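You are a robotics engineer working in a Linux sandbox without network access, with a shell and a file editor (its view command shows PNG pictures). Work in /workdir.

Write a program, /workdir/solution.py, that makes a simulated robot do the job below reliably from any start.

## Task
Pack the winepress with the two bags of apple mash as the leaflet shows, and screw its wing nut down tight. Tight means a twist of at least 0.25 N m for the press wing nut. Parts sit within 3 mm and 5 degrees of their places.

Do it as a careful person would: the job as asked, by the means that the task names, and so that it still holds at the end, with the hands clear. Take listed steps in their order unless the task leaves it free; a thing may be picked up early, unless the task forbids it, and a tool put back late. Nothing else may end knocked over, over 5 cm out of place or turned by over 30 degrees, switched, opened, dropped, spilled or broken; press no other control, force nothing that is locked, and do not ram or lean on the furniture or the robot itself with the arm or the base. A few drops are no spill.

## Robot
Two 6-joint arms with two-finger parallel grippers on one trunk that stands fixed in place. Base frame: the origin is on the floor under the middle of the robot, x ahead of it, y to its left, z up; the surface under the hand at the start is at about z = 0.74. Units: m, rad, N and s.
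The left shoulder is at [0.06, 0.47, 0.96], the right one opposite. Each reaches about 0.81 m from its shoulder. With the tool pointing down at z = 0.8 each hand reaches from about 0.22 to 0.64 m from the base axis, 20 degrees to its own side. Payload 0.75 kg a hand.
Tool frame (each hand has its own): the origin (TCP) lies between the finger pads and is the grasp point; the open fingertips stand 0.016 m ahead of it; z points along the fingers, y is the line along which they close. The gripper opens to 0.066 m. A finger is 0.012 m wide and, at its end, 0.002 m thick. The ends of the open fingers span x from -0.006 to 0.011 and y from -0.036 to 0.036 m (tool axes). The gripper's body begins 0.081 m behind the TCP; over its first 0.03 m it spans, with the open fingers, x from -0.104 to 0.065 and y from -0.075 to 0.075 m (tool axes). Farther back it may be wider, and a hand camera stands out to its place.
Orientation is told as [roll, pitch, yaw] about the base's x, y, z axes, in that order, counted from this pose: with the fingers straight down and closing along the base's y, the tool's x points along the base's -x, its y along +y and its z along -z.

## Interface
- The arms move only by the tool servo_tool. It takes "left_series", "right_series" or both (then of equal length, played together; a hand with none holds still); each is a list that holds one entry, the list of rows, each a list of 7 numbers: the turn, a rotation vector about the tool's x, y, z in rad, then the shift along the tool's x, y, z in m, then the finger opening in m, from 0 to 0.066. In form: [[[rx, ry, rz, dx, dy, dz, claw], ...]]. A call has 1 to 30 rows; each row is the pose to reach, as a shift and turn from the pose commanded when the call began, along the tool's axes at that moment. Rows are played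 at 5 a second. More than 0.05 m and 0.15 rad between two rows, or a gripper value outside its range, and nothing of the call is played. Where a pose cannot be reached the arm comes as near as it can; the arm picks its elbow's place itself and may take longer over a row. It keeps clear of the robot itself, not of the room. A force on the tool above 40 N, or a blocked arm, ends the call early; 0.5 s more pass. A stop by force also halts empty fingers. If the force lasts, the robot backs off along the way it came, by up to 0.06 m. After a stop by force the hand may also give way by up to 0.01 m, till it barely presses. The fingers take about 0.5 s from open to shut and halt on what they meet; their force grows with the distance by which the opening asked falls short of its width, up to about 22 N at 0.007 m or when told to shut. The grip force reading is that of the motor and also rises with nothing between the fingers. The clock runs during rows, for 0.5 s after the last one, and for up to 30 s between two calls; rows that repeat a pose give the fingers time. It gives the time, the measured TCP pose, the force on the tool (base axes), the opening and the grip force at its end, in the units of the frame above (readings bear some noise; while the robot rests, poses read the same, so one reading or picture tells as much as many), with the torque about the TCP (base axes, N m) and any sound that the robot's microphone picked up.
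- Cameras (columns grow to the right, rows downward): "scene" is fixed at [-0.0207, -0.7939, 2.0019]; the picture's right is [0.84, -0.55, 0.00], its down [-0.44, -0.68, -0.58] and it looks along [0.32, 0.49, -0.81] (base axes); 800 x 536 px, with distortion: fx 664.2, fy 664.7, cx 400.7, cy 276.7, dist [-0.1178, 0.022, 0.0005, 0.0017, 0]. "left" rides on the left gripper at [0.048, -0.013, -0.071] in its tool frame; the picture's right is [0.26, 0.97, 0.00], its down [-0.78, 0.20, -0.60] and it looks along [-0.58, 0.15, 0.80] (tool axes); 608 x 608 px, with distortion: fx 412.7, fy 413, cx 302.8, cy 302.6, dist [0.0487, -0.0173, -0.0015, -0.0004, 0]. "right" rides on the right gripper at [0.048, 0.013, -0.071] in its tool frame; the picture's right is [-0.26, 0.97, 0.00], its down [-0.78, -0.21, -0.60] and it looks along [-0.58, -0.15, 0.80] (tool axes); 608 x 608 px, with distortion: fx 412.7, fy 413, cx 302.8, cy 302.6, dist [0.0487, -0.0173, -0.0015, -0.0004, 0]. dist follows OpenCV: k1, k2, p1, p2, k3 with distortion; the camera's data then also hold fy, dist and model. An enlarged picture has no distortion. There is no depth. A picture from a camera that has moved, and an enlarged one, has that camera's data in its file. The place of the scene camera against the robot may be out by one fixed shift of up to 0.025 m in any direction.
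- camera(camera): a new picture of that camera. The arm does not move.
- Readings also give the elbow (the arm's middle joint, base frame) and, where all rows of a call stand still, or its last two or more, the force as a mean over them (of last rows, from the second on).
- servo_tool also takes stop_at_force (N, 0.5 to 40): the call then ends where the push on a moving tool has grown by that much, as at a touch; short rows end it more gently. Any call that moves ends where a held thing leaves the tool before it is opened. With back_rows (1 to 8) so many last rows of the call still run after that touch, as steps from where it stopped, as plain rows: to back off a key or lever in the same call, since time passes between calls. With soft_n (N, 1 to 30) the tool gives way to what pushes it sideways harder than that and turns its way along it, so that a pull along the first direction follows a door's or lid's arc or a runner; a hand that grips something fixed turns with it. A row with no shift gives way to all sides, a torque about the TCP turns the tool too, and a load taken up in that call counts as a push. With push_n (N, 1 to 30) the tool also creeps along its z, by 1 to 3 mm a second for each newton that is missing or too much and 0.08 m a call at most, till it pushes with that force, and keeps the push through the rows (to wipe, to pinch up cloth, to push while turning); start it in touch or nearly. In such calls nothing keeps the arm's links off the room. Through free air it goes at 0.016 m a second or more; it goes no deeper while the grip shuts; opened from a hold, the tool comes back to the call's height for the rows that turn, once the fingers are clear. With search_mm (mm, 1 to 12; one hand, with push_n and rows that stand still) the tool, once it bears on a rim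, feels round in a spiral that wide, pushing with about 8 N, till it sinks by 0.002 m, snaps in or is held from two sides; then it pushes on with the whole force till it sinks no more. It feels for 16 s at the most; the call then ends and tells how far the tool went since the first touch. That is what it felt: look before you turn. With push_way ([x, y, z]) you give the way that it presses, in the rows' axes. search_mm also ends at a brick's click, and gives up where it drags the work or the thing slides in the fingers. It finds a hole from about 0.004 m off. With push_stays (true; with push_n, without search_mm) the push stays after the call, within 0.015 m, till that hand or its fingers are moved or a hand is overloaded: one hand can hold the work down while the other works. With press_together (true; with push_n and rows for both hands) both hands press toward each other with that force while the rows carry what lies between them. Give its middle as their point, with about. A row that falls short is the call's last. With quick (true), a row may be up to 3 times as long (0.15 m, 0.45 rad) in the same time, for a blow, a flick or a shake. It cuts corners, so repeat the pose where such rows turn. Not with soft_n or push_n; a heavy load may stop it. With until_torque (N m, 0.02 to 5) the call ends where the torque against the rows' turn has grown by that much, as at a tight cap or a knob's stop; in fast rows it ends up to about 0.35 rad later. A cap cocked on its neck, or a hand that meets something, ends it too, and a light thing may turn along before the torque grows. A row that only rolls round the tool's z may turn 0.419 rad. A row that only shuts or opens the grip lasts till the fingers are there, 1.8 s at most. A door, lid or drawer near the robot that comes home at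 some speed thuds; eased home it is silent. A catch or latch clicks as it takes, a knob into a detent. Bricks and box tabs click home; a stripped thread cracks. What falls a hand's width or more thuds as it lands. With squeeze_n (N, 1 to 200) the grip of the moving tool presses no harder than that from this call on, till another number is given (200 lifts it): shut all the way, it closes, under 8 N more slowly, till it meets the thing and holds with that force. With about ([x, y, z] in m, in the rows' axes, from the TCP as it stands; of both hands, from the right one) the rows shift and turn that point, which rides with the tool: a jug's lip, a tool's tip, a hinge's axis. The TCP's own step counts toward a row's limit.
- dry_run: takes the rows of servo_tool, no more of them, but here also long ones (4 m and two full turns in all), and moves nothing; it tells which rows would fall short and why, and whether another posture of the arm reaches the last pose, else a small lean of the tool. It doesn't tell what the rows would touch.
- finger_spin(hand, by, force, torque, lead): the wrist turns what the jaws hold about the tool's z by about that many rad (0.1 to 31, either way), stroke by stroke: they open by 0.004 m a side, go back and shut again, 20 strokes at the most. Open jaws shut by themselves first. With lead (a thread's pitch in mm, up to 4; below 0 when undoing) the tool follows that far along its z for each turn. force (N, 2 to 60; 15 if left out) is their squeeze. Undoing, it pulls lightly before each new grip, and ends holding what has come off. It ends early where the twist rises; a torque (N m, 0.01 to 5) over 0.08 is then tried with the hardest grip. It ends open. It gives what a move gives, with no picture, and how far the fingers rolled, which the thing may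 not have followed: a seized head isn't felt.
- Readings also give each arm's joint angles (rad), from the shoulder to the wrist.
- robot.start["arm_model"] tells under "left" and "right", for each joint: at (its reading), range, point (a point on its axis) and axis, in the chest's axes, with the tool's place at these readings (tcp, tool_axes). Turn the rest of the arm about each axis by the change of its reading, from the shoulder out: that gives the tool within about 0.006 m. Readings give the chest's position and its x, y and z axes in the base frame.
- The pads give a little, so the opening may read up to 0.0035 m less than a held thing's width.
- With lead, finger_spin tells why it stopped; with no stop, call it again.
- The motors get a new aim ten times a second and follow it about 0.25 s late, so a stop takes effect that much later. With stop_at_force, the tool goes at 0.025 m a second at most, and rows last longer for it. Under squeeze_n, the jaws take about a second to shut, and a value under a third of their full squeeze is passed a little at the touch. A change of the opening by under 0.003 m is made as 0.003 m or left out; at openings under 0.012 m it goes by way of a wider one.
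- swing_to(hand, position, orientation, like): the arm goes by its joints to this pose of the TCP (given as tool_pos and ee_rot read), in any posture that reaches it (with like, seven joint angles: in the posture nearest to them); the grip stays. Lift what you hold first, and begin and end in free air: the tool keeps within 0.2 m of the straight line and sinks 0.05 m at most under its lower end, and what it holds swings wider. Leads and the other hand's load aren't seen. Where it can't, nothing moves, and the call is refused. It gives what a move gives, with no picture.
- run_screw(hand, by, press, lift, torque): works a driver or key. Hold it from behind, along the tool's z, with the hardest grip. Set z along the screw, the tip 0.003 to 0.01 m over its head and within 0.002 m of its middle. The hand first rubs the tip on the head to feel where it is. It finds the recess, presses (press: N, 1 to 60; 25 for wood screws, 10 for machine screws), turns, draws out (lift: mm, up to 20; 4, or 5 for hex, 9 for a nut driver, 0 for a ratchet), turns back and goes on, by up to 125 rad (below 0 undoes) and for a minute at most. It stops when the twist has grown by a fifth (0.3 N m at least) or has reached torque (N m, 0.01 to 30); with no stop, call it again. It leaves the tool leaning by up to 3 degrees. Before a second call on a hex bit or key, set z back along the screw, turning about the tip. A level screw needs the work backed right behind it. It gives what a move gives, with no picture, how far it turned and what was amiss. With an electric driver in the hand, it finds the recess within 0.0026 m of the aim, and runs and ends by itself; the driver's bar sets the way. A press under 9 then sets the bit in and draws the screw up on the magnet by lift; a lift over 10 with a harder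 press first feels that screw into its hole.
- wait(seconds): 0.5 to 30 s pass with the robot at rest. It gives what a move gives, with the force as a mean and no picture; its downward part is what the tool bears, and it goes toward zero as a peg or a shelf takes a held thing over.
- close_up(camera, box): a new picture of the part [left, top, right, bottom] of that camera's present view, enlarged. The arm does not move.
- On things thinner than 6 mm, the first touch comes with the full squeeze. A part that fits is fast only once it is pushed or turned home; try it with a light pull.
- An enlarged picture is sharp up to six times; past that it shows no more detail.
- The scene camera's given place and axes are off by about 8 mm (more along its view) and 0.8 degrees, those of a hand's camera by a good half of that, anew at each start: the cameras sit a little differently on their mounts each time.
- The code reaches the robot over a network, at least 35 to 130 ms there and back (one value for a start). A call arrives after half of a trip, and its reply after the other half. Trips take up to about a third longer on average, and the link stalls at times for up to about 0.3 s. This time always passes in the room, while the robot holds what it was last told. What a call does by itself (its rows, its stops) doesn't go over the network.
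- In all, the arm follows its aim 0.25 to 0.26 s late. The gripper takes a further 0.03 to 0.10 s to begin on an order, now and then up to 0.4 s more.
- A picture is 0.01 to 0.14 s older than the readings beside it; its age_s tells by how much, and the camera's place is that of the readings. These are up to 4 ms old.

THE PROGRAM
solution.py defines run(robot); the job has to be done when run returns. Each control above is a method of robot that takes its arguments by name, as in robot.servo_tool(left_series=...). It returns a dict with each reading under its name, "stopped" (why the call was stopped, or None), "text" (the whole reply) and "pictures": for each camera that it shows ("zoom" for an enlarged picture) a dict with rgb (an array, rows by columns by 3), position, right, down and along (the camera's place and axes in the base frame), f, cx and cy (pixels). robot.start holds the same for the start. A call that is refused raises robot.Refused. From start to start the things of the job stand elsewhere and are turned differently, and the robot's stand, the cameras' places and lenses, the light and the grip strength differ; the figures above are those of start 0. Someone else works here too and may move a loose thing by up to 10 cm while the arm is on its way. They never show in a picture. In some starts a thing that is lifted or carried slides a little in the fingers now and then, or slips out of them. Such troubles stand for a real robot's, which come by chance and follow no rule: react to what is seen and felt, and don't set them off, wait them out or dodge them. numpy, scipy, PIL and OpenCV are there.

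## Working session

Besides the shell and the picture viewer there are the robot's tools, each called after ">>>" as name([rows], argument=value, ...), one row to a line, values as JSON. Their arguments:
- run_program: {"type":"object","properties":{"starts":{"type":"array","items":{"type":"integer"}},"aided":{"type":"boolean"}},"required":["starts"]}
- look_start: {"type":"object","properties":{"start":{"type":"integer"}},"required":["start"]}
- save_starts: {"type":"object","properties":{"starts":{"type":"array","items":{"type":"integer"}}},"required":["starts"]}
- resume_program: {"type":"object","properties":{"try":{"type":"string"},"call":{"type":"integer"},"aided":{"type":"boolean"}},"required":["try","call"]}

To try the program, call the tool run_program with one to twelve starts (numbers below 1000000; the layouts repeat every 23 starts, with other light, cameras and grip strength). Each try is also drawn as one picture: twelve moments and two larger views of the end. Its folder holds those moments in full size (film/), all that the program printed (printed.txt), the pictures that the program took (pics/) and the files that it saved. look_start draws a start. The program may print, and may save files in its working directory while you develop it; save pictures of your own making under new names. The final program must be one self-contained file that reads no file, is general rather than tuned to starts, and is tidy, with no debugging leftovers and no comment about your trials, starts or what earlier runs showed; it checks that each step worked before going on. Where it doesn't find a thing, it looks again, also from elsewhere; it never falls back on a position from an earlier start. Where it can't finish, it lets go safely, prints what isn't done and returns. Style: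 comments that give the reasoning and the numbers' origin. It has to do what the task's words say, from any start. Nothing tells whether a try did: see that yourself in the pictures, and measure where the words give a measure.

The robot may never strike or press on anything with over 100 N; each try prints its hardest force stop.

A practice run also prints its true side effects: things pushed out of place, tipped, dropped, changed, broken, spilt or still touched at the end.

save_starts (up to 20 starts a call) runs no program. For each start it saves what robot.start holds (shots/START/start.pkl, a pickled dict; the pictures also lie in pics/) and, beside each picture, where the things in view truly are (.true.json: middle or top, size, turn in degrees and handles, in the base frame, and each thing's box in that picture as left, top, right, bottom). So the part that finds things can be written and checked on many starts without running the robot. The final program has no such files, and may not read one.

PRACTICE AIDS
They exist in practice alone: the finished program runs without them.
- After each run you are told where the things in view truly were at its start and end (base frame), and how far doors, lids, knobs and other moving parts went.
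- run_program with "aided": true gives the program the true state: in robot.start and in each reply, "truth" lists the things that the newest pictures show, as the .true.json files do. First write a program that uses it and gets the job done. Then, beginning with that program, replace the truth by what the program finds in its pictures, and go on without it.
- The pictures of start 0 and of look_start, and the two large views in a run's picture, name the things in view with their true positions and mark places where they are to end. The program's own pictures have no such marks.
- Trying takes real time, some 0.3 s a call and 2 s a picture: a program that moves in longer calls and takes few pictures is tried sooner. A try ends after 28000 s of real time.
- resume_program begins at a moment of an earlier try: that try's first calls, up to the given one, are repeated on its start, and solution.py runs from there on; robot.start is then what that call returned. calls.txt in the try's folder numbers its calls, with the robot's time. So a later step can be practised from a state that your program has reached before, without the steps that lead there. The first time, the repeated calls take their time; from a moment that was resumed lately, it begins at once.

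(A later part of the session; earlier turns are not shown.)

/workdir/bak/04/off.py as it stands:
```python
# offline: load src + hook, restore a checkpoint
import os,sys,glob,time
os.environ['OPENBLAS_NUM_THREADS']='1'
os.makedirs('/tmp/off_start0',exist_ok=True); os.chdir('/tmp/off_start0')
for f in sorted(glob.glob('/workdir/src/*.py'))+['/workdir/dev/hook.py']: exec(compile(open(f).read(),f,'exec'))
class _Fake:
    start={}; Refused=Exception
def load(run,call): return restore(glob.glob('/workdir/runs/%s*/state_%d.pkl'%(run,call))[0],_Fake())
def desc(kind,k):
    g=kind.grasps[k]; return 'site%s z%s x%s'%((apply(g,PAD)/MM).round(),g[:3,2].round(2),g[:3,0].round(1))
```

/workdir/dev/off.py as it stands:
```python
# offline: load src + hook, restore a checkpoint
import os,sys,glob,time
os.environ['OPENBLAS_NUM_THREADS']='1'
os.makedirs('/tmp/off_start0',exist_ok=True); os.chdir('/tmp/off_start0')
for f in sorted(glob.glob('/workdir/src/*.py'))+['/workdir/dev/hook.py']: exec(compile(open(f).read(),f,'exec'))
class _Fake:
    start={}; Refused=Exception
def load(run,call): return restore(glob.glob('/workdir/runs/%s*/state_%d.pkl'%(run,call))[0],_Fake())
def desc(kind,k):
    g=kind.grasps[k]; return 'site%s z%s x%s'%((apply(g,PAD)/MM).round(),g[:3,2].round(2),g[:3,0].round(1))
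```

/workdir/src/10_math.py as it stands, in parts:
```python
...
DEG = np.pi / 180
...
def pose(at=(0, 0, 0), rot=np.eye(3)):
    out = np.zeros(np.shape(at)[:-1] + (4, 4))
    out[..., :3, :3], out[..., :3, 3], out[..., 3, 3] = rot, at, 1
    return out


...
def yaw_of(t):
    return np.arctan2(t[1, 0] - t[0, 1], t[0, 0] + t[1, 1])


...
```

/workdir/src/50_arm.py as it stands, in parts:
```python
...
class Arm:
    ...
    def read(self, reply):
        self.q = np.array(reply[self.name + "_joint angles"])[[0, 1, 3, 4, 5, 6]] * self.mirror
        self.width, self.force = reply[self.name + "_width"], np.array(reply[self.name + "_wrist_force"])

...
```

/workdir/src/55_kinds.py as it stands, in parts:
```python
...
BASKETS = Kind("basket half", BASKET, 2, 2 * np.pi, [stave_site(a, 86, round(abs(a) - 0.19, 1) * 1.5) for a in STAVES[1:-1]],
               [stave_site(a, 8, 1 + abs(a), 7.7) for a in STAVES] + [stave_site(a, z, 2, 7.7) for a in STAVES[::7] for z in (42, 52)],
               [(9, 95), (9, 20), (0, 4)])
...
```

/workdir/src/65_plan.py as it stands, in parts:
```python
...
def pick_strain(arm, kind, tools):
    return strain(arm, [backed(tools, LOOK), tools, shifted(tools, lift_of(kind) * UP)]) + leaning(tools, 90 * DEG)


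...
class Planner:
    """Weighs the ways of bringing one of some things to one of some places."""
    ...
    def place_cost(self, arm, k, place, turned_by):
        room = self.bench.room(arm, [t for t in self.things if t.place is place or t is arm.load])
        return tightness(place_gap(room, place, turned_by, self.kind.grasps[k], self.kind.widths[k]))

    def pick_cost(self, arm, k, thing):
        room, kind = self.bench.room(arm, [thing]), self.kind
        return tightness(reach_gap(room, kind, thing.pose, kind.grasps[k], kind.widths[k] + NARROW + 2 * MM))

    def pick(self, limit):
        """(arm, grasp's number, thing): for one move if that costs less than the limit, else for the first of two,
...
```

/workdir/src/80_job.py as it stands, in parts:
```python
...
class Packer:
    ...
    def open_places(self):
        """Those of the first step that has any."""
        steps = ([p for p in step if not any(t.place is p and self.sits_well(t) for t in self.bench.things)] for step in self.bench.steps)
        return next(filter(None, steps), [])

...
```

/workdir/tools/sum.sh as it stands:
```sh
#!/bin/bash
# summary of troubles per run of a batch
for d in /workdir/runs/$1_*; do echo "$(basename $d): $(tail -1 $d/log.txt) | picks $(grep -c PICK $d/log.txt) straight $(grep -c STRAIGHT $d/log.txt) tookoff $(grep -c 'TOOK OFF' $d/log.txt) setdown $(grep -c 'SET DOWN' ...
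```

>>> run_program(starts=[241,242,243,244,245,246,247,248,249,253,254,255])

```text
start 241: the program ran to its end; ended at 1999 s after 1407 calls; force stops 0; side effects: none; picture: runs/043_start241/film.png
truly, at the start (base frame, m): apple mash bag middle [0.304, -0.085, 0.774], turned 136.0 degrees; basket half middle [0.547, -0.022, 0.785], turned 57.0 degrees; locking pin middle [0.297, -0.331, 0.768], turned -82.0 degrees; press board middle [0.581, 0.219, 0.755], turned 167.0 degrees; press block middle [0.291, -0.542, 0.751], turned 96.0 degrees; press block middle [0.582, -0.467, 0.751], turned -24.0 degrees; apple mash bag middle [0.571, 0.112, 0.774], turned 4.0 degrees; basket half middle [0.626, -0.246, 0.785], turned 89.0 degrees; locking pin middle [0.305, -0.383, 0.768], turned -82.0 degrees; press board middle [0.444, 0.262, 0.755], turned 97.0 degrees; press block middle [0.558, -0.387, 0.751], turned 38.0 degrees; press block middle [0.421, -0.528, 0.751], turned -123.0 degrees; press wing nut middle [0.415, -0.349, 0.757], turned -97.0 degrees; pin holder middle [0.301, -0.357, 0.755], turned -82.0 degrees
truly, at the end (base frame, m): apple mash bag middle [0.419, -0.15, 0.838], turned 90.0 degrees; basket half middle [0.486, -0.15, 0.841], turned -90.0 degrees; locking pin middle [0.45, -0.226, 0.884], turned 90.0 degrees; press board middle [0.479, -0.15, 0.887], turned -90.0 degrees; press block middle [0.478, -0.149, 0.935], turned -89.0 degrees; press block middle [0.451, -0.122, 0.913], turned -1.0 degrees; basket half middle [0.414, -0.15, 0.841], turned 89.0 degrees; locking pin middle [0.45, -0.074, 0.884], turned 89.0 degrees; press board middle [0.421, -0.15, 0.887], turned 90.0 degrees; press block middle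 [0.422, -0.151, 0.935], turned 91.0 degrees; press block middle [0.449, -0.178, 0.913], turned -2.0 degrees; press wing nut middle [0.45, -0.15, 0.963], turned 64.0 degrees; pin holder middle [0.301, -0.357, 0.755], turned -82.0 degrees
The wing nut is tight, at about 0.49 N m.

start 242: the program ran to its end; ended at 1849 s after 1445 calls; force stops 0; side effects: none; picture: runs/043_start242/film.png
truly, at the start (base frame, m): apple mash bag middle [0.381, 0.069, 0.774], turned 90.0 degrees; basket half middle [0.675, 0.107, 0.785], turned -5.0 degrees; locking pin middle [0.357, -0.266, 0.768], turned -73.0 degrees; press board middle [0.394, 0.287, 0.755], turned -131.0 degrees; press block middle [0.512, -0.443, 0.751], turned -7.0 degrees; press block middle [0.471, -0.311, 0.751], turned 164.0 degrees; apple mash bag middle [0.494, 0.059, 0.774], turned -30.0 degrees; basket half middle [0.597, -0.186, 0.785], turned 69.0 degrees; locking pin middle [0.372, -0.316, 0.768], turned -73.0 degrees; press board middle [0.637, 0.208, 0.755], turned 24.0 degrees; press block middle [0.548, -0.53, 0.751], turned -150.0 degrees; press block middle [0.582, -0.336, 0.751], turned -140.0 degrees; press wing nut middle [0.364, -0.098, 0.757], turned 78.0 degrees; pin holder middle [0.365, -0.291, 0.755], turned -73.0 degrees
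truly, at the end (base frame, m): apple mash bag middle [0.47, -0.1, 0.838], turned 90.0 degrees; basket half middle [0.403, 0.03, 0.785], turned -150.0 degrees; locking pin middle [0.357, -0.266, 0.768], turned -73.0 degrees; press board middle [0.394, 0.287, 0.755], turned -131.0 degrees; press block middle [0.512, -0.443, 0.751], turned -7.0 degrees; press block middle [0.471, -0.311, 0.751], turned 164.0 degrees; apple mash bag middle [0.531, -0.1, 0.838], turned -90.0 degrees; basket half middle [0.465, -0.099, 0.841], turned 90.0 degrees; locking pin middle [0.372, -0.316, 0.768], turned -73.0 degrees; press board middle [0.637, 0.208, 0.755], turned 24.0 degrees; press block middle [0.548, -0.53, 0.751], turned -150.0 degrees; press block middle [0.582, -0.336, 0.751], turned -140.0 degrees; press wing nut middle [0.364, -0.098, 0.757], turned 78.0 degrees
Stopping: it did not work out after many tries.
Not done: a basket half is not in its place.
Not done: a pin is not in its place.
Not done: a pin is not in its place.
Not done: a board is not in its place.
Not done: a board is not in its place.
Not done: a block is not in its place.
Not done: a block is not in its place.
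Not done: a block is not in its place.
Not done: a block is not in its place.
Not done: the wing nut is not tight.

start 243: the program ran to its end; ended at 2145 s after 1374 calls; force stops 0; side effects: none; picture: runs/043_start243/film.png
truly, at the start (base frame, m): apple mash bag middle [0.342, 0.001, 0.774], turned 103.0 degrees; basket half middle [0.623, 0.059, 0.785], turned -125.0 degrees; locking pin middle [0.331, -0.209, 0.768], turned -77.0 degrees; press board middle [0.356, 0.249, 0.755], turned 113.0 degrees; press block middle [0.409, -0.333, 0.751], turned 172.0 degrees; press block middle [0.655, -0.449, 0.751], turned -27.0 degrees; apple mash bag middle [0.481, 0.092, 0.774], turned -126.0 degrees; basket half middle [0.652, -0.279, 0.785], turned 77.0 degrees; locking pin middle [0.342, -0.259, 0.768], turned -77.0 degrees; press board middle [0.555, 0.218, 0.755], turned 177.0 degrees; press block middle [0.376, -0.509, 0.751], turned 173.0 degrees; press block middle [0.464, -0.408, 0.751], turned 153.0 degrees; press wing nut middle [0.528, -0.236, 0.757], turned 88.0 degrees; pin holder middle [0.336, -0.234, 0.755], turned -77.0 degrees
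truly, at the end (base frame, m): apple mash bag middle [0.468, -0.1, 0.838], turned 90.0 degrees; basket half middle [0.535, -0.1, 0.841], turned -90.0 degrees; locking pin middle [0.499, -0.175, 0.884], turned -89.0 degrees; press board middle [0.529, -0.1, 0.887], turned -90.0 degrees; press block middle [0.5, -0.128, 0.913], turned 0.0 degrees; press block middle [0.472, -0.1, 0.935], turned 90.0 degrees; basket half middle [0.465, -0.1, 0.841], turned 90.0 degrees; locking pin middle [0.5, -0.024, 0.884], turned 90.0 degrees; press board middle [0.47, -0.1, 0.887], turned 90.0 degrees; press block middle [0.5, -0.072, 0.913], turned -1.0 degrees; press block middle [0.529, -0.099, 0.935], turned 90.0 degrees; press wing nut middle [0.5, -0.1, 0.963], turned 41.0 degrees; pin holder middle [0.336, -0.234, 0.755], turned -76.0 degrees
Trying again: the right arm was stopped: stopped in row 7 (right hand): the held thing left the tool; the commanded pose is now the measured one.
The wing nut is tight, at about 0.49 N m.

start 244: the program ran to its end; ended at 2275 s after 1514 calls; force stops 0; side effects: none; picture: runs/043_start244/film.png
truly, at the start (base frame, m): apple mash bag middle [0.589, 0.121, 0.774], turned -91.0 degrees; basket half middle [0.665, 0.259, 0.785], turned 90.0 degrees; locking pin middle [0.329, -0.192, 0.768], turned -95.0 degrees; press board middle [0.409, 0.34, 0.755], turned 15.0 degrees; press block middle [0.364, -0.452, 0.751], turned 128.0 degrees; press block middle [0.553, -0.384, 0.751], turned -25.0 degrees; apple mash bag middle [0.325, 0.161, 0.774], turned 133.0 degrees; basket half middle [0.593, -0.135, 0.785], turned -97.0 degrees; locking pin middle [0.325, -0.244, 0.768], turned -95.0 degrees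; press board middle [0.471, 0.182, 0.755], turned -20.0 degrees; press block middle [0.295, -0.016, 0.751], turned 145.0 degrees; press block middle [0.537, -0.462, 0.751], turned -152.0 degrees; press wing nut middle [0.452, -0.264, 0.757], turned 121.0 degrees; pin holder middle [0.327, -0.218, 0.755], turned -95.0 degrees
truly, at the end (base frame, m): apple mash bag middle [0.42, -0.05, 0.838], turned 90.0 degrees; basket half middle [0.415, -0.049, 0.841], turned 90.0 degrees; locking pin middle [0.45, -0.125, 0.884], turned 90.0 degrees; press board middle [0.421, -0.048, 0.887], turned 90.0 degrees; press block middle [0.45, -0.022, 0.913], turned 0.0 degrees; press block middle [0.45, -0.077, 0.913], turned -1.0 degrees; apple mash bag middle [0.481, -0.05, 0.838], turned -90.0 degrees; basket half middle [0.485, -0.05, 0.841], turned -90.0 degrees; locking pin middle [0.45, 0.026, 0.884], turned 89.0 degrees; press board middle [0.479, -0.049, 0.887], turned -90.0 degrees; press block middle [0.477, -0.049, 0.935], turned -89.0 degrees; press block middle [0.423, -0.049, 0.935], turned -89.0 degrees; press wing nut middle [0.45, -0.05, 0.963], turned -131.0 degrees; pin holder middle [0.326, -0.218, 0.755], turned -95.0 degrees
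Trying again: the bag is not where it was.
Trying again: the bag is not where it was.
The wing nut is tight, at about 0.41 N m.

start 245: the program ran to its end; ended at 2007 s after 1347 calls; force stops 0; side effects: none; picture: runs/043_start245/film.png
truly, at the start (base frame, m): apple mash bag middle [0.329, -0.179, 0.774], turned 167.0 degrees; basket half middle [0.667, 0.208, 0.785], turned 173.0 degrees; locking pin middle [0.37, -0.257, 0.768], turned -94.0 degrees; press board middle [0.323, 0.157, 0.755], turned 116.0 degrees; press block middle [0.288, -0.359, 0.751], turned 111.0 degrees; press block middle [0.635, -0.453, 0.751], turned -32.0 degrees; apple mash bag middle [0.46, 0.094, 0.774], turned -111.0 degrees; basket half middle [0.593, -0.058, 0.785], turned 110.0 degrees; locking pin middle [0.366, -0.309, 0.768], turned -94.0 degrees; press board middle [0.507, 0.218, 0.755], turned 3.0 degrees; press block middle [0.39, -0.476, 0.751], turned 89.0 degrees; press block middle [0.549, -0.56, 0.751], turned 93.0 degrees; press wing nut middle [0.477, -0.239, 0.757], turned -96.0 degrees; pin holder middle [0.368, -0.283, 0.755], turned -94.0 degrees
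truly, at the end (base frame, m): apple mash bag middle [0.419, -0.1, 0.838], turned 90.0 degrees; basket half middle [0.414, -0.1, 0.841], turned 90.0 degrees; locking pin middle [0.45, -0.175, 0.884], turned -89.0 degrees; press board middle [0.422, -0.099, 0.887], turned 90.0 degrees; press block middle [0.45, -0.127, 0.913], turned -1.0 degrees; press block middle [0.478, -0.098, 0.935], turned 90.0 degrees; apple mash bag middle [0.481, -0.101, 0.838], turned -90.0 degrees; basket half middle [0.485, -0.1, 0.841], turned -90.0 degrees; locking pin middle [0.45, -0.024, 0.884], turned 91.0 degrees; press board middle [0.48, -0.1, 0.887], turned -90.0 degrees; press block middle [0.45, -0.072, 0.913], turned -1.0 degrees; press block middle [0.422, -0.1, 0.935], turned 90.0 degrees; press wing nut middle [0.45, -0.1, 0.963], turned -138.0 degrees
Trying again: the board is not where it was.
Trying again: the right arm was stopped: stopped in row 5 (right hand): the held thing left the tool; the commanded pose is now the measured one.
The wing nut is tight, at about 0.40 N m.

start 246: the program ran to its end; ended at 2057 s after 1365 calls; force stops 0; side effects: none; picture: runs/043_start246/film.png
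truly, at the start (base frame, m): apple mash bag middle [0.33, 0.026, 0.774], turned -97.0 degrees; basket half middle [0.501, 0.198, 0.785], turned -68.0 degrees; locking pin middle [0.386, -0.129, 0.768], turned -95.0 degrees; press board middle [0.37, 0.416, 0.755], turned -93.0 degrees; press block middle [0.354, -0.359, 0.751], turned 111.0 degrees; press block middle [0.422, -0.454, 0.751], turned -23.0 degrees; apple mash bag middle [0.656, 0.339, 0.774], turned 21.0 degrees; basket half middle [0.612, -0.152, 0.785], turned 23.0 degrees; locking pin middle [0.382, -0.181, 0.768], turned -95.0 degrees; press board middle [0.349, 0.267, 0.755], turned 60.0 degrees; press block middle [0.432, -0.342, 0.751], turned -90.0 degrees; press block middle [0.599, -0.378, 0.751], turned 177.0 degrees; press wing nut middle [0.532, -0.286, 0.757], turned -16.0 degrees; pin holder middle [0.384, -0.155, 0.755], turned -95.0 degrees
truly, at the end (base frame, m): apple mash bag middle [0.531, 0.0, 0.838], turned -90.0 degrees; basket half middle [0.536, 0.0, 0.841], turned -90.0 degrees; locking pin middle [0.5, 0.076, 0.884], turned 89.0 degrees; press board middle [0.529, 0.001, 0.887], turned -90.0 degrees; press block middle [0.501, 0.028, 0.913], turned 179.0 degrees; press block middle [0.472, -0.001, 0.935], turned -90.0 degrees; apple mash bag middle [0.47, 0.0, 0.838], turned 91.0 degrees; basket half middle [0.465, 0.0, 0.841], turned 91.0 degrees; locking pin middle [0.501, -0.075, 0.884], turned 90.0 degrees; press board middle [0.472, 0.001, 0.887], turned 90.0 degrees; press block middle [0.499, -0.027, 0.913], turned 0.0 degrees; press block middle [0.527, 0.001, 0.935], turned -89.0 degrees; press wing nut middle [0.5, 0.0, 0.963], turned 43.0 degrees
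The wing nut is tight, at about 0.47 N m.

start 247: the program ran to its end; ended at 2109 s after 1341 calls; force stops 0; side effects: none; picture: runs/043_start247/film.png
truly, at the start (base frame, m): apple mash bag middle [0.341, 0.254, 0.774], turned 141.0 degrees; basket half middle [0.585, 0.056, 0.785], turned 48.0 degrees; locking pin middle [0.391, -0.302, 0.768], turned -103.0 degrees; press board middle [0.668, 0.24, 0.755], turned 100.0 degrees; press block middle [0.359, -0.458, 0.751], turned -15.0 degrees; press block middle [0.684, -0.215, 0.751], turned 114.0 degrees; apple mash bag middle [0.36, -0.022, 0.774], turned -173.0 degrees; basket half middle [0.665, -0.417, 0.785], turned 168.0 degrees; locking pin middle [0.38, -0.353, 0.768], turned -103.0 degrees; press board middle [0.549, 0.213, 0.755], turned 45.0 degrees; press block middle [0.365, -0.174, 0.751], turned -90.0 degrees; press block middle [0.504, -0.423, 0.751], turned 3.0 degrees; press wing nut middle [0.538, -0.228, 0.757], turned 156.0 degrees; pin holder middle [0.385, -0.327, 0.755], turned -103.0 degrees
truly, at the end (base frame, m): apple mash bag middle [0.469, -0.101, 0.838], turned 89.0 degrees; basket half middle [0.465, -0.1, 0.841], turned 90.0 degrees; locking pin middle [0.5, -0.025, 0.884], turned 92.0 degrees; press board middle [0.529, -0.101, 0.887], turned -90.0 degrees; press block middle [0.5, -0.072, 0.913], turned 180.0 degrees; press block middle [0.527, -0.099, 0.935], turned 91.0 degrees; apple mash bag middle [0.532, -0.1, 0.838], turned -90.0 degrees; basket half middle [0.535, -0.1, 0.841], turned -90.0 degrees; locking pin middle [0.5, -0.175, 0.884], turned 91.0 degrees; press board middle [0.471, -0.1, 0.887], turned 90.0 degrees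; press block middle [0.471, -0.1, 0.935], turned -89.0 degrees; press block middle [0.499, -0.128, 0.913], turned 180.0 degrees; press wing nut middle [0.5, -0.1, 0.963], turned 45.0 degrees
Trying again: the basket half is not where it was.
The wing nut is tight, at about 0.41 N m.

start 248: the program ran to its end; ended at 2154 s after 1368 calls; force stops 0; side effects: none; picture: runs/043_start248/film.png
truly, at the start (base frame, m): apple mash bag middle [0.425, 0.235, 0.774], turned -97.0 degrees; basket half middle [0.553, 0.048, 0.785], turned -169.0 degrees; locking pin middle [0.298, -0.246, 0.768], turned -94.0 degrees; press board middle [0.305, 0.235, 0.755], turned 115.0 degrees; press block middle [0.33, -0.028, 0.751], turned 169.0 degrees; press block middle [0.392, -0.357, 0.751], turned -4.0 degrees; apple mash bag middle [0.403, 0.102, 0.774], turned -98.0 degrees; basket half middle [0.58, -0.231, 0.785], turned 103.0 degrees; locking pin middle [0.294, -0.298, 0.768], turned -94.0 degrees; press board middle [0.46, 0.354, 0.755], turned -160.0 degrees; press block middle [0.363, -0.465, 0.751], turned -107.0 degrees; press block middle [0.591, -0.469, 0.751], turned -114.0 degrees; press wing nut middle [0.441, -0.246, 0.757], turned -117.0 degrees; pin holder middle [0.296, -0.272, 0.755], turned -94.0 degrees
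truly, at the end (base frame, m): apple mash bag middle [0.419, -0.05, 0.838], turned 90.0 degrees; basket half middle [0.416, -0.049, 0.841], turned 90.0 degrees; locking pin middle [0.45, -0.125, 0.884], turned 90.0 degrees; press board middle [0.478, -0.049, 0.887], turned -90.0 degrees; press block middle [0.422, -0.05, 0.935], turned -89.0 degrees; press block middle [0.45, -0.021, 0.913], turned 180.0 degrees; basket half middle [0.487, -0.051, 0.841], turned -91.0 degrees; locking pin middle [0.452, 0.025, 0.884], turned 88.0 degrees; press board middle [0.422, -0.05, 0.887], turned 90.0 degrees; press block middle [0.449, -0.077, 0.913], turned 180.0 degrees; press block middle [0.477, -0.049, 0.935], turned -89.0 degrees; press wing nut middle [0.45, -0.05, 0.963], turned 65.0 degrees; pin holder middle [0.297, -0.272, 0.755], turned -96.0 degrees
The wing nut is tight, at about 0.43 N m.

start 249: the program ran to its end; ended at 2797 s after 1754 calls; force stops 0; side effects: none; picture: runs/043_start249/film.png
truly, at the start (base frame, m): apple mash bag middle [0.381, 0.112, 0.774], turned -47.0 degrees; basket half middle [0.721, 0.167, 0.785], turned 55.0 degrees; locking pin middle [0.375, -0.296, 0.768], turned -102.0 degrees; press board middle [0.352, 0.247, 0.755], turned -24.0 degrees; press block middle [0.362, -0.476, 0.751], turned 115.0 degrees; press block middle [0.648, -0.165, 0.751], turned 159.0 degrees; apple mash bag middle [0.507, 0.097, 0.774], turned -22.0 degrees; basket half middle [0.654, -0.35, 0.785], turned 109.0 degrees; locking pin middle [0.364, -0.347, 0.768], turned -102.0 degrees; press board middle [0.529, 0.298, 0.755], turned -161.0 degrees; press block middle [0.489, -0.508, 0.751], turned 80.0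 degrees; press block middle [0.646, -0.514, 0.751], turned 59.0 degrees; press wing nut middle [0.486, -0.269, 0.757], turned 5.0 degrees; pin holder middle [0.369, -0.321, 0.755], turned -102.0 degrees
truly, at the end (base frame, m): apple mash bag middle [0.531, -0.101, 0.838], turned -90.0 degrees; basket half middle [0.535, -0.099, 0.841], turned -89.0 degrees; locking pin middle [0.499, -0.025, 0.884], turned 91.0 degrees; press board middle [0.472, -0.1, 0.887], turned 90.0 degrees; press block middle [0.5, -0.071, 0.913], turned 179.0 degrees; press block middle [0.528, -0.1, 0.935], turned -90.0 degrees; apple mash bag middle [0.468, -0.101, 0.838], turned -91.0 degrees; basket half middle [0.464, -0.1, 0.841], turned 90.0 degrees; locking pin middle [0.5, -0.175, 0.884], turned 91.0 degrees; press board middle [0.53, -0.1, 0.887], turned -90.0 degrees; press block middle [0.499, -0.129, 0.913], turned -1.0 degrees; press block middle [0.473, -0.1, 0.935], turned 91.0 degrees; press wing nut middle [0.5, -0.1, 0.963], turned 42.0 degrees
Trying again: the right arm was stopped: stopped in row 7 (right hand): the held thing left the tool; the commanded pose is now the measured one.
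Trying again: the bag is not where it was.
Trying again: the right arm was stopped: stopped in row 2 (right hand): the held thing left the tool; the commanded pose is now the measured one.
Trying again: the right arm was stopped: stopped in row 27 (right hand): the held thing left the tool; the commanded pose is now the measured one.
The wing nut is tight, at about 0.45 N m.

start 253: the program ran to its end; ended at 2370 s after 1611 calls; force stops 0; side effects: none; picture: runs/043_start253/film.png
truly, at the start (base frame, m): apple mash bag middle [0.354, 0.063, 0.774], turned 133.0 degrees; basket half middle [0.536, 0.263, 0.785], turned 139.0 degrees; locking pin middle [0.407, -0.336, 0.768], turned -101.0 degrees; press board middle [0.366, 0.344, 0.755], turned -150.0 degrees; press block middle [0.33, -0.373, 0.751], turned -104.0 degrees; press block middle [0.508, -0.301, 0.751], turned -154.0 degrees; apple mash bag middle [0.468, 0.05, 0.774], turned 68.0 degrees; basket half middle [0.691, -0.431, 0.785], turned 94.0 degrees; locking pin middle [0.397, -0.387, 0.768], turned -101.0 degrees; press board middle [0.358, 0.204, 0.755], turned 5.0 degrees; press block middle [0.582, -0.215, 0.751], turned -136.0 degrees; press block middle [0.686, -0.282, 0.751], turned 172.0 degrees; press wing nut middle [0.341, -0.118, 0.757], turned -118.0 degrees
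truly, at the end (base frame, m): basket half middle [0.537, -0.099, 0.841], turned -90.0 degrees; locking pin middle [0.5, -0.023, 0.884], turned 90.0 degrees; press board middle [0.528, -0.1, 0.887], turned -90.0 degrees; press block middle [0.499, -0.072, 0.913], turned 0.0 degrees; press block middle [0.472, -0.1, 0.935], turned 91.0 degrees; apple mash bag middle [0.469, -0.1, 0.838], turned 91.0 degrees; basket half middle [0.465, -0.099, 0.841], turned 90.0 degrees; locking pin middle [0.501, -0.174, 0.884], turned 91.0 degrees; press board middle [0.472, -0.1, 0.887], turned 90.0 degrees; press block middle [0.528, -0.099, 0.935], turned -89.0 degrees; press block middle [0.5, -0.127, 0.913], turned 180.0 degrees; press wing nut middle [0.5, -0.1, 0.963], turned -134.0 degrees
Trying again: the left arm was stopped: stopped in row 6 (left hand): the held thing left the tool; the commanded pose is now the measured one.
Trying again: the left arm can't reach there.
Trying again: the left arm can't reach there.
The wing nut is tight, at about 0.40 N m.

start 254: the program ran to its end; ended at 3487 s after 2220 calls; force stops 0; side effects: cider board is still touched; picture: runs/043_start254/film.png
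truly, at the start (base frame, m): apple mash bag middle [0.346, 0.088, 0.774], turned 105.0 degrees; basket half middle [0.636, 0.295, 0.785], turned 75.0 degrees; locking pin middle [0.321, -0.141, 0.768], turned -74.0 degrees; press board middle [0.337, 0.265, 0.755], turned -51.0 degrees; press block middle [0.313, -0.429, 0.751], turned -124.0 degrees; press block middle [0.586, -0.325, 0.751], turned -85.0 degrees; apple mash bag middle [0.54, 0.122, 0.774], turned -48.0 degrees; basket half middle [0.597, -0.14, 0.785], turned 74.0 degrees; locking pin middle [0.336, -0.191, 0.768], turned -74.0 degrees; press board middle [0.462, 0.316, 0.755], turned -68.0 degrees; press block middle [0.47, -0.283, 0.751], turned -1.0 degrees; press block middle [0.506, -0.38, 0.751], turned 98.0 degrees; press wing nut middle [0.452, -0.201, 0.757], turned 20.0 degrees; pin holder middle [0.328, -0.166, 0.755], turned -74.0 degrees
truly, at the end (base frame, m): apple mash bag middle [0.419, -0.049, 0.838], turned 90.0 degrees; basket half middle [0.486, -0.049, 0.841], turned 90.0 degrees; locking pin middle [0.449, -0.126, 0.884], turned -90.0 degrees; press board middle [0.367, 0.106, 0.755], turned 45.0 degrees; press block middle [0.572, -0.134, 0.751], turned 75.0 degrees; press block middle [0.29, -0.056, 0.751], turned -75.0 degrees; apple mash bag middle [0.482, -0.05, 0.838], turned -88.0 degrees; basket half middle [0.413, -0.051, 0.841], turned 90.0 degrees; locking pin middle [0.449, 0.025, 0.884], turned -92.0 degrees; press board middle [0.48, -0.05, 0.887], turned -90.0 degrees; press block middle [0.43, -0.276, 0.751], turned 120.0 degrees; press block middle [0.35, -0.275, 0.751], turned -60.0 degrees; press wing nut middle [0.452, -0.201, 0.757], turned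 20.0 degrees; pin holder middle [0.328, -0.166, 0.755], turned -74.0 degrees; leaflet middle [0.808, -0.056, 0.873], turned -101.0 degrees
Trying again: the basket half is not where it was.
Trying again: the right arm was stopped: stopped in row 24 (right hand): the held thing left the tool; the commanded pose is now the measured one.
Trying again: the left arm was stopped: stopped in row 16 (left hand): the held thing left the tool; the commanded pose is now the measured one.

start 255: the program ran to its end; ended at 1912 s after 1314 calls; force stops 0; side effects: none; picture: runs/043_start255/film.png
truly, at the start (base frame, m): apple mash bag middle [0.369, 0.16, 0.774], turned 29.0 degrees; basket half middle [0.498, 0.112, 0.785], turned -101.0 degrees; locking pin middle [0.343, -0.222, 0.768], turned -129.0 degrees; press board middle [0.326, 0.361, 0.755], turned 140.0 degrees; press block middle [0.509, -0.498, 0.751], turned 20.0 degrees; press block middle [0.444, -0.412, 0.751], turned -107.0 degrees; apple mash bag middle [0.296, -0.098, 0.774], turned 75.0 degrees; basket half middle [0.585, -0.157, 0.785], turned 86.0 degrees; locking pin middle [0.31, -0.262, 0.768], turned -129.0 degrees; press board middle [0.538, 0.361, 0.755], turned 130.0 degrees; press block middle [0.309, -0.393, 0.751], turned -65.0 degrees; press block middle [0.621, -0.412, 0.751], turned 55.0 degrees; press wing nut middle [0.573, -0.297, 0.757], turned -176.0 degrees; pin holder middle [0.327, -0.242, 0.755], turned -129.0 degrees
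truly, at the end (base frame, m): apple mash bag middle [0.42, -0.1, 0.838], turned 90.0 degrees; basket half middle [0.486, -0.099, 0.841], turned -90.0 degrees; locking pin middle [0.451, -0.024, 0.884], turned 91.0 degrees; press board middle [0.479, -0.1, 0.887], turned -90.0 degrees; press block middle [0.422, -0.101, 0.935], turned -89.0 degrees; press block middle [0.45, -0.072, 0.913], turned 179.0 degrees; apple mash bag middle [0.481, -0.1, 0.838], turned -91.0 degrees; basket half middle [0.415, -0.1, 0.841], turned 90.0 degrees; locking pin middle [0.45, -0.175, 0.884], turned -90.0 degrees; press board middle [0.421, -0.099, 0.887], turned 90.0 degrees; press block middle [0.448, -0.128, 0.913], turned 179.0 degrees; press block middle [0.477, -0.099, 0.935], turned 91.0 degrees; press wing nut middle [0.45, -0.1, 0.963], turned -115.0 degrees; pin holder middle [0.327, -0.241, 0.755], turned -129.0 degrees
Trying again: the board is not where it was.
The wing nut is tight, at about 0.47 N m.
```

```bash
cd /workdir && tools/sum.sh 043 4; grep -E "PUT f[0-9]+ (bag|basket)|TOOK|STRAIGHT|TROUBLE|PICK|CHECKED|SET DOWN|SHOVE|HANDED" runs/043_start242/log.txt | cut -c1-130 | sed -e 's/TRUE ? real.*//' -e 's/true ?//' | head -50
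```

```text
043_start241: [1407 1998] done real 1842 cpu 229 | picks 17 straight 1 tookoff 0 setdown 3 shove 0
043_start242: [1445 1849] done real 1621 cpu 181 | picks 51 straight 1 tookoff 0 setdown 47 shove 0
      [1441 1842] TROUBLE f455 it did not work out after many tries
043_start243: [1374 2145] done real 1869 cpu 218 | picks 18 straight 3 tookoff 0 setdown 1 shove 0
      [1068 1626] TROUBLE f489 the right arm was stopped:  the held thing left the tool
043_start244: [1514 2275] done real 1969 cpu 230 | picks 19 straight 2 tookoff 0 setdown 2 shove 0
      [62 162] TROUBLE f61 the bag is not where it was
      [323 521] TROUBLE f182 the bag is not where it was
043_start245: [1347 2006] done real 1771 cpu 206 | picks 19 straight 1 tookoff 0 setdown 3 shove 0
      [609 869] TROUBLE f278 the board is not where it was
      [1049 1522] TROUBLE f491 the right arm was stopped:  the held thing left the tool
043_start246: [1365 2057] done real 1772 cpu 197 | picks 17 straight 2 tookoff 0 setdown 2 shove 0
043_start247: [1341 2109] done real 1780 cpu 212 | picks 19 straight 0 tookoff 0 setdown 5 shove 0
      [261 426] TROUBLE f131 the basket half is not where it was
043_start248: [1368 2154] done real 1935 cpu 241 | picks 17 straight 3 tookoff 0 setdown 1 shove 0
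043_start249: [1754 2796] done real 2439 cpu 317 | picks 26 straight 3 tookoff 0 setdown 7 shove 2
      [240 416] TROUBLE f133 the right arm was stopped:  the held thing left the tool
      [270 484] TROUBLE f172 the bag is not where it was
      [421 738] TROUBLE f300 the right arm was stopped:  the held thing left the tool
      [715 1177] TROUBLE f461 the right arm was stopped:  the held thing left the tool
043_start253: [1611 2370] done real 2080 cpu 251 | picks 20 straight 2 tookoff 0 setdown 4 shove 0
      [716 1067] TROUBLE f306 the left arm was stopped:  the held thing left the tool
      [783 1164] TROUBLE f353 the left arm can't reach there
      [971 1418] TROUBLE f419 the left arm can't reach there
043_start254: [2221 3487] done real 3000 cpu 465 | picks 40 straight 13 tookoff 5 setdown 7 shove 0
      [342 497] TROUBLE f161 the basket half is not where it was
      [398 628] TROUBLE f202 the right arm was stopped:  the held thing left the tool
      [1648 2430] TROUBLE f982 the left arm was stopped:  the held thing left the tool
      [2221 3487] Traceback (most recent call last):
043_start255: [1314 1912] done real 1712 cpu 196 | picks 16 straight 1 tookoff 0 setdown 1 shove 0
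      [639 912] TROUBLE f297 the board is not where it was
[63 158] PICK bag right [0.37 0.07 0.77] site [30. 21. 50.] lean 28 
[134 241] PUT f91 bag True 450 0.97 <-1.2 -0.2 0.1 | 0.0 -0.1 0.4> 
[135 241] PICK bag left [0.49 0.07 0.77] site [31.  0. 50.] lean 10 
[165 292] SET DOWN True
[166 292] PICK bag right [0.43 0.07 0.77] site [ 30. -21.  56.] lean 28 
[249 392] PUT f130 bag True 342 0.82 <0.2 -2.3 -0.0 | -0.0 -0.0 -0.4> 
[250 392] PICK bag right [ 0.53 -0.1   0.84] site [ 30. -21.  56.] lean 28 
[289 445] PUT f148 bag True 391 0.98 <-1.1 -0.3 -0.0 | -0.0 -0.0 -0.2> 
[289 445] SET STRAIGHT
[303 491] PUT f152 bag True 183 0.95 <-1.2 0.1 0.0 | 0.0 -0.0 0.1> 
[303 491] PUT f154 bag True 209 0.98 <-1.0 -0.2 0.0 | 0.0 -0.0 -0.1> 
[303 491] CHECKED
[304 491] PICK basket half right [ 0.59 -0.18  0.79] site [61. 12. 86.] lean 28 
[363 565] PUT f179 basket half True 1384 0.82 <0.2 -0.1 -0.0 | -0.0 0.2 -0.6> 
[364 565] PICK basket half left [0.67 0.11 0.78] site [ 61. -12.  86.] lean 44 
[394 631] SET DOWN True
[395 631] PICK basket half right [0.4  0.05 0.79] site [ 53. -33.  86.] lean 28 
[422 673] SET DOWN True
[423 673] PICK basket half right [0.4  0.03 0.78] site [ 53. -33.  86.] lean 28 
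[440 694] SET DOWN True
[441 694] PICK basket half right [0.39 0.03 0.78] site [ 53. -33.  86.] lean 28 
[464 721] SET DOWN True
[465 721] PICK basket half right [0.39 0.03 0.78] site [ 53. -33.  86.] lean 28 
[481 741] SET DOWN True
[482 741] PICK basket half right [0.39 0.03 0.78] site [ 53. -33.  86.] lean 28 
[502 765] SET DOWN True
[503 765] PICK basket half right [0.39 0.03 0.78] site [ 53. -33.  86.] lean 28 
[529 796] SET DOWN True
[530 796] PICK basket half right [0.39 0.03 0.78] site [ 53. -33.  86.] lean 28 
[550 819] SET DOWN True
[551 819] PICK basket half right [0.4  0.03 0.78] site [ 53. -33.  86.] lean 28 
[573 845] SET DOWN True
[574 845] PICK basket half right [0.4  0.03 0.78] site [ 53. -33.  86.] lean 28 
[592 867] SET DOWN True
[593 867] PICK basket half right [0.39 0.03 0.78] site [ 53. -33.  86.] lean 28 
[617 897] SET DOWN True
[618 897] PICK basket half right [0.39 0.03 0.78] site [ 53. -33.  86.] lean 28 
[634 916] SET DOWN True
[635 916] PICK basket half right [0.39 0.03 0.78] site [ 53. -33.  86.] lean 28 
[653 939] SET DOWN True
[654 939] PICK basket half right [0.39 0.03 0.78] site [ 53. -33.  86.] lean 28 
[680 970] SET DOWN True
[681 970] PICK basket half right [0.39 0.03 0.78] site [ 53. -33.  86.] lean 28 
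[701 994] SET DOWN True
[702 994] PICK basket half right [0.39 0.03 0.78] site [ 53. -33.  86.] lean 28 
[728 1026] SET DOWN True
[729 1026] PICK basket half right [0.39 0.03 0.78] site [ 53. -33.  86.] lean 28 
[750 1050] SET DOWN True
[751 1050] PICK basket half right [0.39 0.03 0.78] site [ 53. -33.  86.] lean 28 
[771 1075] SET DOWN True
```

```bash
cd /workdir && awk -F'[][ ]' '$2>=364 && $2<=465' runs/043_start242/log.txt | cut -c1-200 | sed -e 's/TRUE ? real.*//' -e 's/true ?//' -e 's/err ?//'; cat > /tmp/d242.py <<'E'
exec(open('/workdir/dev/off.py').read())
P=load('043_start242',422); b=P.bench
print('press',b.press.pose[:3,3],yaw_of(b.press.pose)/DEG)
places=P.open_places(); things=[t for t in b.things if t.kind is BASKETS and t.place in (None,*places)]
for t in things: print(t.middle,yaw_of(t.pose)/DEG)
pl=Planner(b,things,places)
print(len(pl.endings))
for cost,arm,k,place,tb in sorted(pl.endings,key=lambda e:e[0])[:400]:
    c=pl.place_cost(arm,k,place,tb)
    if c<np.inf: print('%.1f'%cost,arm.name,desc(BASKETS,k),'place %.1f'%c,'pickstrain %.1f'%pick_strain(arm,BASKETS,things[0].pose@BASKETS.grasps[k:k+1])[0], 'pick %.1f'%pl.pick_cost(arm,k,things[0]))
o=pl.pick(np.inf); print(o[0].name,desc(BASKETS,o[1]),pl.meant)
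E
python3 /tmp/d242.py | head -50
```

```text
[364 565] PICK basket half left [0.67 0.11 0.78] site [ 61. -12.  86.] lean 44 
[369 582]   locate f180 basket half 417 0.88 
[375 589]   locate f181 basket half 885 0.84 
[378 592]   locate f182 basket half 1385 0.85 
[382 597]   load f183 True 0.82 slid <0.8 1.8 1.0 | -0.2 1.4 -3.7>  f177 203 0.84 fix [0.5 0.1 0.6] 0.37 w 9.2 F [ 6.8 -4.1 -2.1]
[388 623]   load f184 True 0.89 slid <0.8 1.5 0.7 | -0.4 1.5 -3.7>   w 9.2 F [-0.7 -0.7 -0.8]
[394 631]   locate f185 basket half 416 0.83 
[394 631] SET DOWN True
[394 631] checkpoint 394
[395 631] PICK basket half right [0.4  0.05 0.79] site [ 53. -33.  86.] lean 28 
[398 642]   locate f186 basket half 509 0.87 
[404 648]   locate f187 basket half 1059 0.90 
[408 653]   locate f188 basket half 1723 0.90 
[411 656]   load f189 True 0.91 slid <1.0 -0.8 1.0 | 0.4 1.2 0.8>   w 8.8 F [-0.2  0.4 -3.6]
[413 662]   load f190 True 0.90 slid <1.0 -0.8 0.9 | 0.4 1.1 0.7>   w 8.8 F [-0.8 -2.5 -0.4]
[422 673]   locate f191 basket half 492 0.89 
[422 673] SET DOWN True
[422 673] checkpoint 422
[423 673] PICK basket half right [0.4  0.03 0.78] site [ 53. -33.  86.] lean 28 
[425 674]   locate f192 basket half 479 0.88 
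[428 678]   locate f193 basket half 999 0.90 
[430 680]   locate f194 basket half 1647 0.90 
[433 684]   load f195 True 0.93 slid <0.6 -1.3 0.1 | 0.5 1.1 1.2>   w 8.8 F [-0.3  0.1 -3.7]
[435 687]   load f196 True 0.89 slid <0.6 -1.3 0.1 | 0.6 1.1 1.2>   w 8.8 F [-1.6 -4.1 -0.5]
[440 694]   locate f197 basket half 474 0.90 
[440 694] SET DOWN True
[440 694] checkpoint 440
[441 694] PICK basket half right [0.39 0.03 0.78] site [ 53. -33.  86.] lean 28 
[443 695]   locate f198 basket half 484 0.88 
[449 702]   locate f199 basket half 1021 0.90 
[452 705]   locate f200 basket half 1646 0.85 
[455 709]   load f201 True 0.92 slid <-0.1 -1.7 1.2 | 0.6 1.5 1.8>   w 8.8 F [ 0.9  0.8 -3.4]
[457 712]   load f202 True 0.88 slid <-0.1 -1.7 1.1 | 0.6 1.5 1.7>   w 8.8 F [-2.2 -3.8 -0.5]
[464 721]   locate f203 basket half 483 0.90 
[464 721] SET DOWN True
[464 721] checkpoint 464
[465 721] PICK basket half right [0.39 0.03 0.78] site [ 53. -33.  86.] lean 28 
press [ 0.49 -0.1   0.74] -0.23069228912874737
[0.4  0.03 0.78] -59.36987815539672
143
0.9 right site[ 61. -12.  86.] z[ 0.13  0.68 -0.72] x[0.1 0.7 0.7] place 0.0 pickstrain 0.9 pick 0.0
1.0 right site[ 53. -33.  86.] z[ 0.25  0.4  -0.88] x[0.5 0.7 0.5] place 0.0 pickstrain 0.3 pick 0.0
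1.1 right site[ 61. -12.  86.] z[ 0.11  0.58 -0.81] x[0.2 0.8 0.6] place 0.0 pickstrain 0.6 pick 0.0
1.1 right site[ 53. -33.  86.] z[ 0.25  0.4  -0.88] x[-0.5 -0.7 -0.5] place 0.1 pickstrain 0.4 pick 0.0
1.2 right site[ 53. -33.  86.] z[ 0.31  0.5  -0.81] x[0.4 0.7 0.6] place 0.0 pickstrain 0.6 pick 0.0
1.4 right site[ 37. -50.  86.] z[ 0.38  0.28 -0.88] x[-0.7 -0.5 -0.5] place 0.1 pickstrain 0.6 pick 0.0
1.5 right site[ 53. -33.  86.] z[ 0.37  0.59 -0.72] x[0.4 0.6 0.7] place 0.0 pickstrain 0.9 pick inf
1.5 right site[ 53. -33.  86.] z[ 0.31  0.5  -0.81] x[-0.4 -0.7 -0.6] place 0.0 pickstrain 0.9 pick 0.0
1.9 right site[ 61. -12.  86.] z[ 0.11  0.58 -0.81] x[-0.2 -0.8 -0.6] place 0.0 pickstrain 1.0 pick 0.0
2.1 right site[ 61. -12.  86.] z[ 0.13  0.68 -0.72] x[-0.1 -0.7 -0.7] place 0.0 pickstrain 2.0 pick 0.0
2.1 right site[ 37. -50.  86.] z[ 0.47  0.35 -0.81] x[-0.7 -0.5 -0.6] place 0.0 pickstrain 1.2 pick 0.0
2.6 right site[ 53. -33.  86.] z[ 0.37  0.59 -0.72] x[-0.4 -0.6 -0.7] place 0.0 pickstrain 2.0 pick 0.0
3.4 right site[ 61. -12.  86.] z[ 0.15  0.77 -0.62] x[-0.1 -0.6 -0.8] place 0.0 pickstrain 3.5 pick 0.0
4.0 right site[ 37. -50.  86.] z[ 0.56  0.41 -0.72] x[-0.6 -0.4 -0.7] place 0.0 pickstrain 2.2 pick 0.0
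4.1 right site[ 53. -33.  86.] z[ 0.42  0.67 -0.62] x[-0.3 -0.5 -0.8] place 0.0 pickstrain 3.4 pick 0.0
5.0 left site[37. 50. 86.] z[ 0.63 -0.47 -0.62] x[-0.5  0.4 -0.8] place 0.0 pickstrain 3.3 pick 0.0
6.3 left site[37. 50. 86.] z[ 0.56 -0.41 -0.72] x[ 0.6 -0.4  0.7] place 0.0 pickstrain 0.8 pick 0.0
right site[ 53. -33.  86.] z[ 0.25  0.4  -0.88] x[0.5 0.7 0.5] <__main__.Place object at 0x7f76c4db4640>
```

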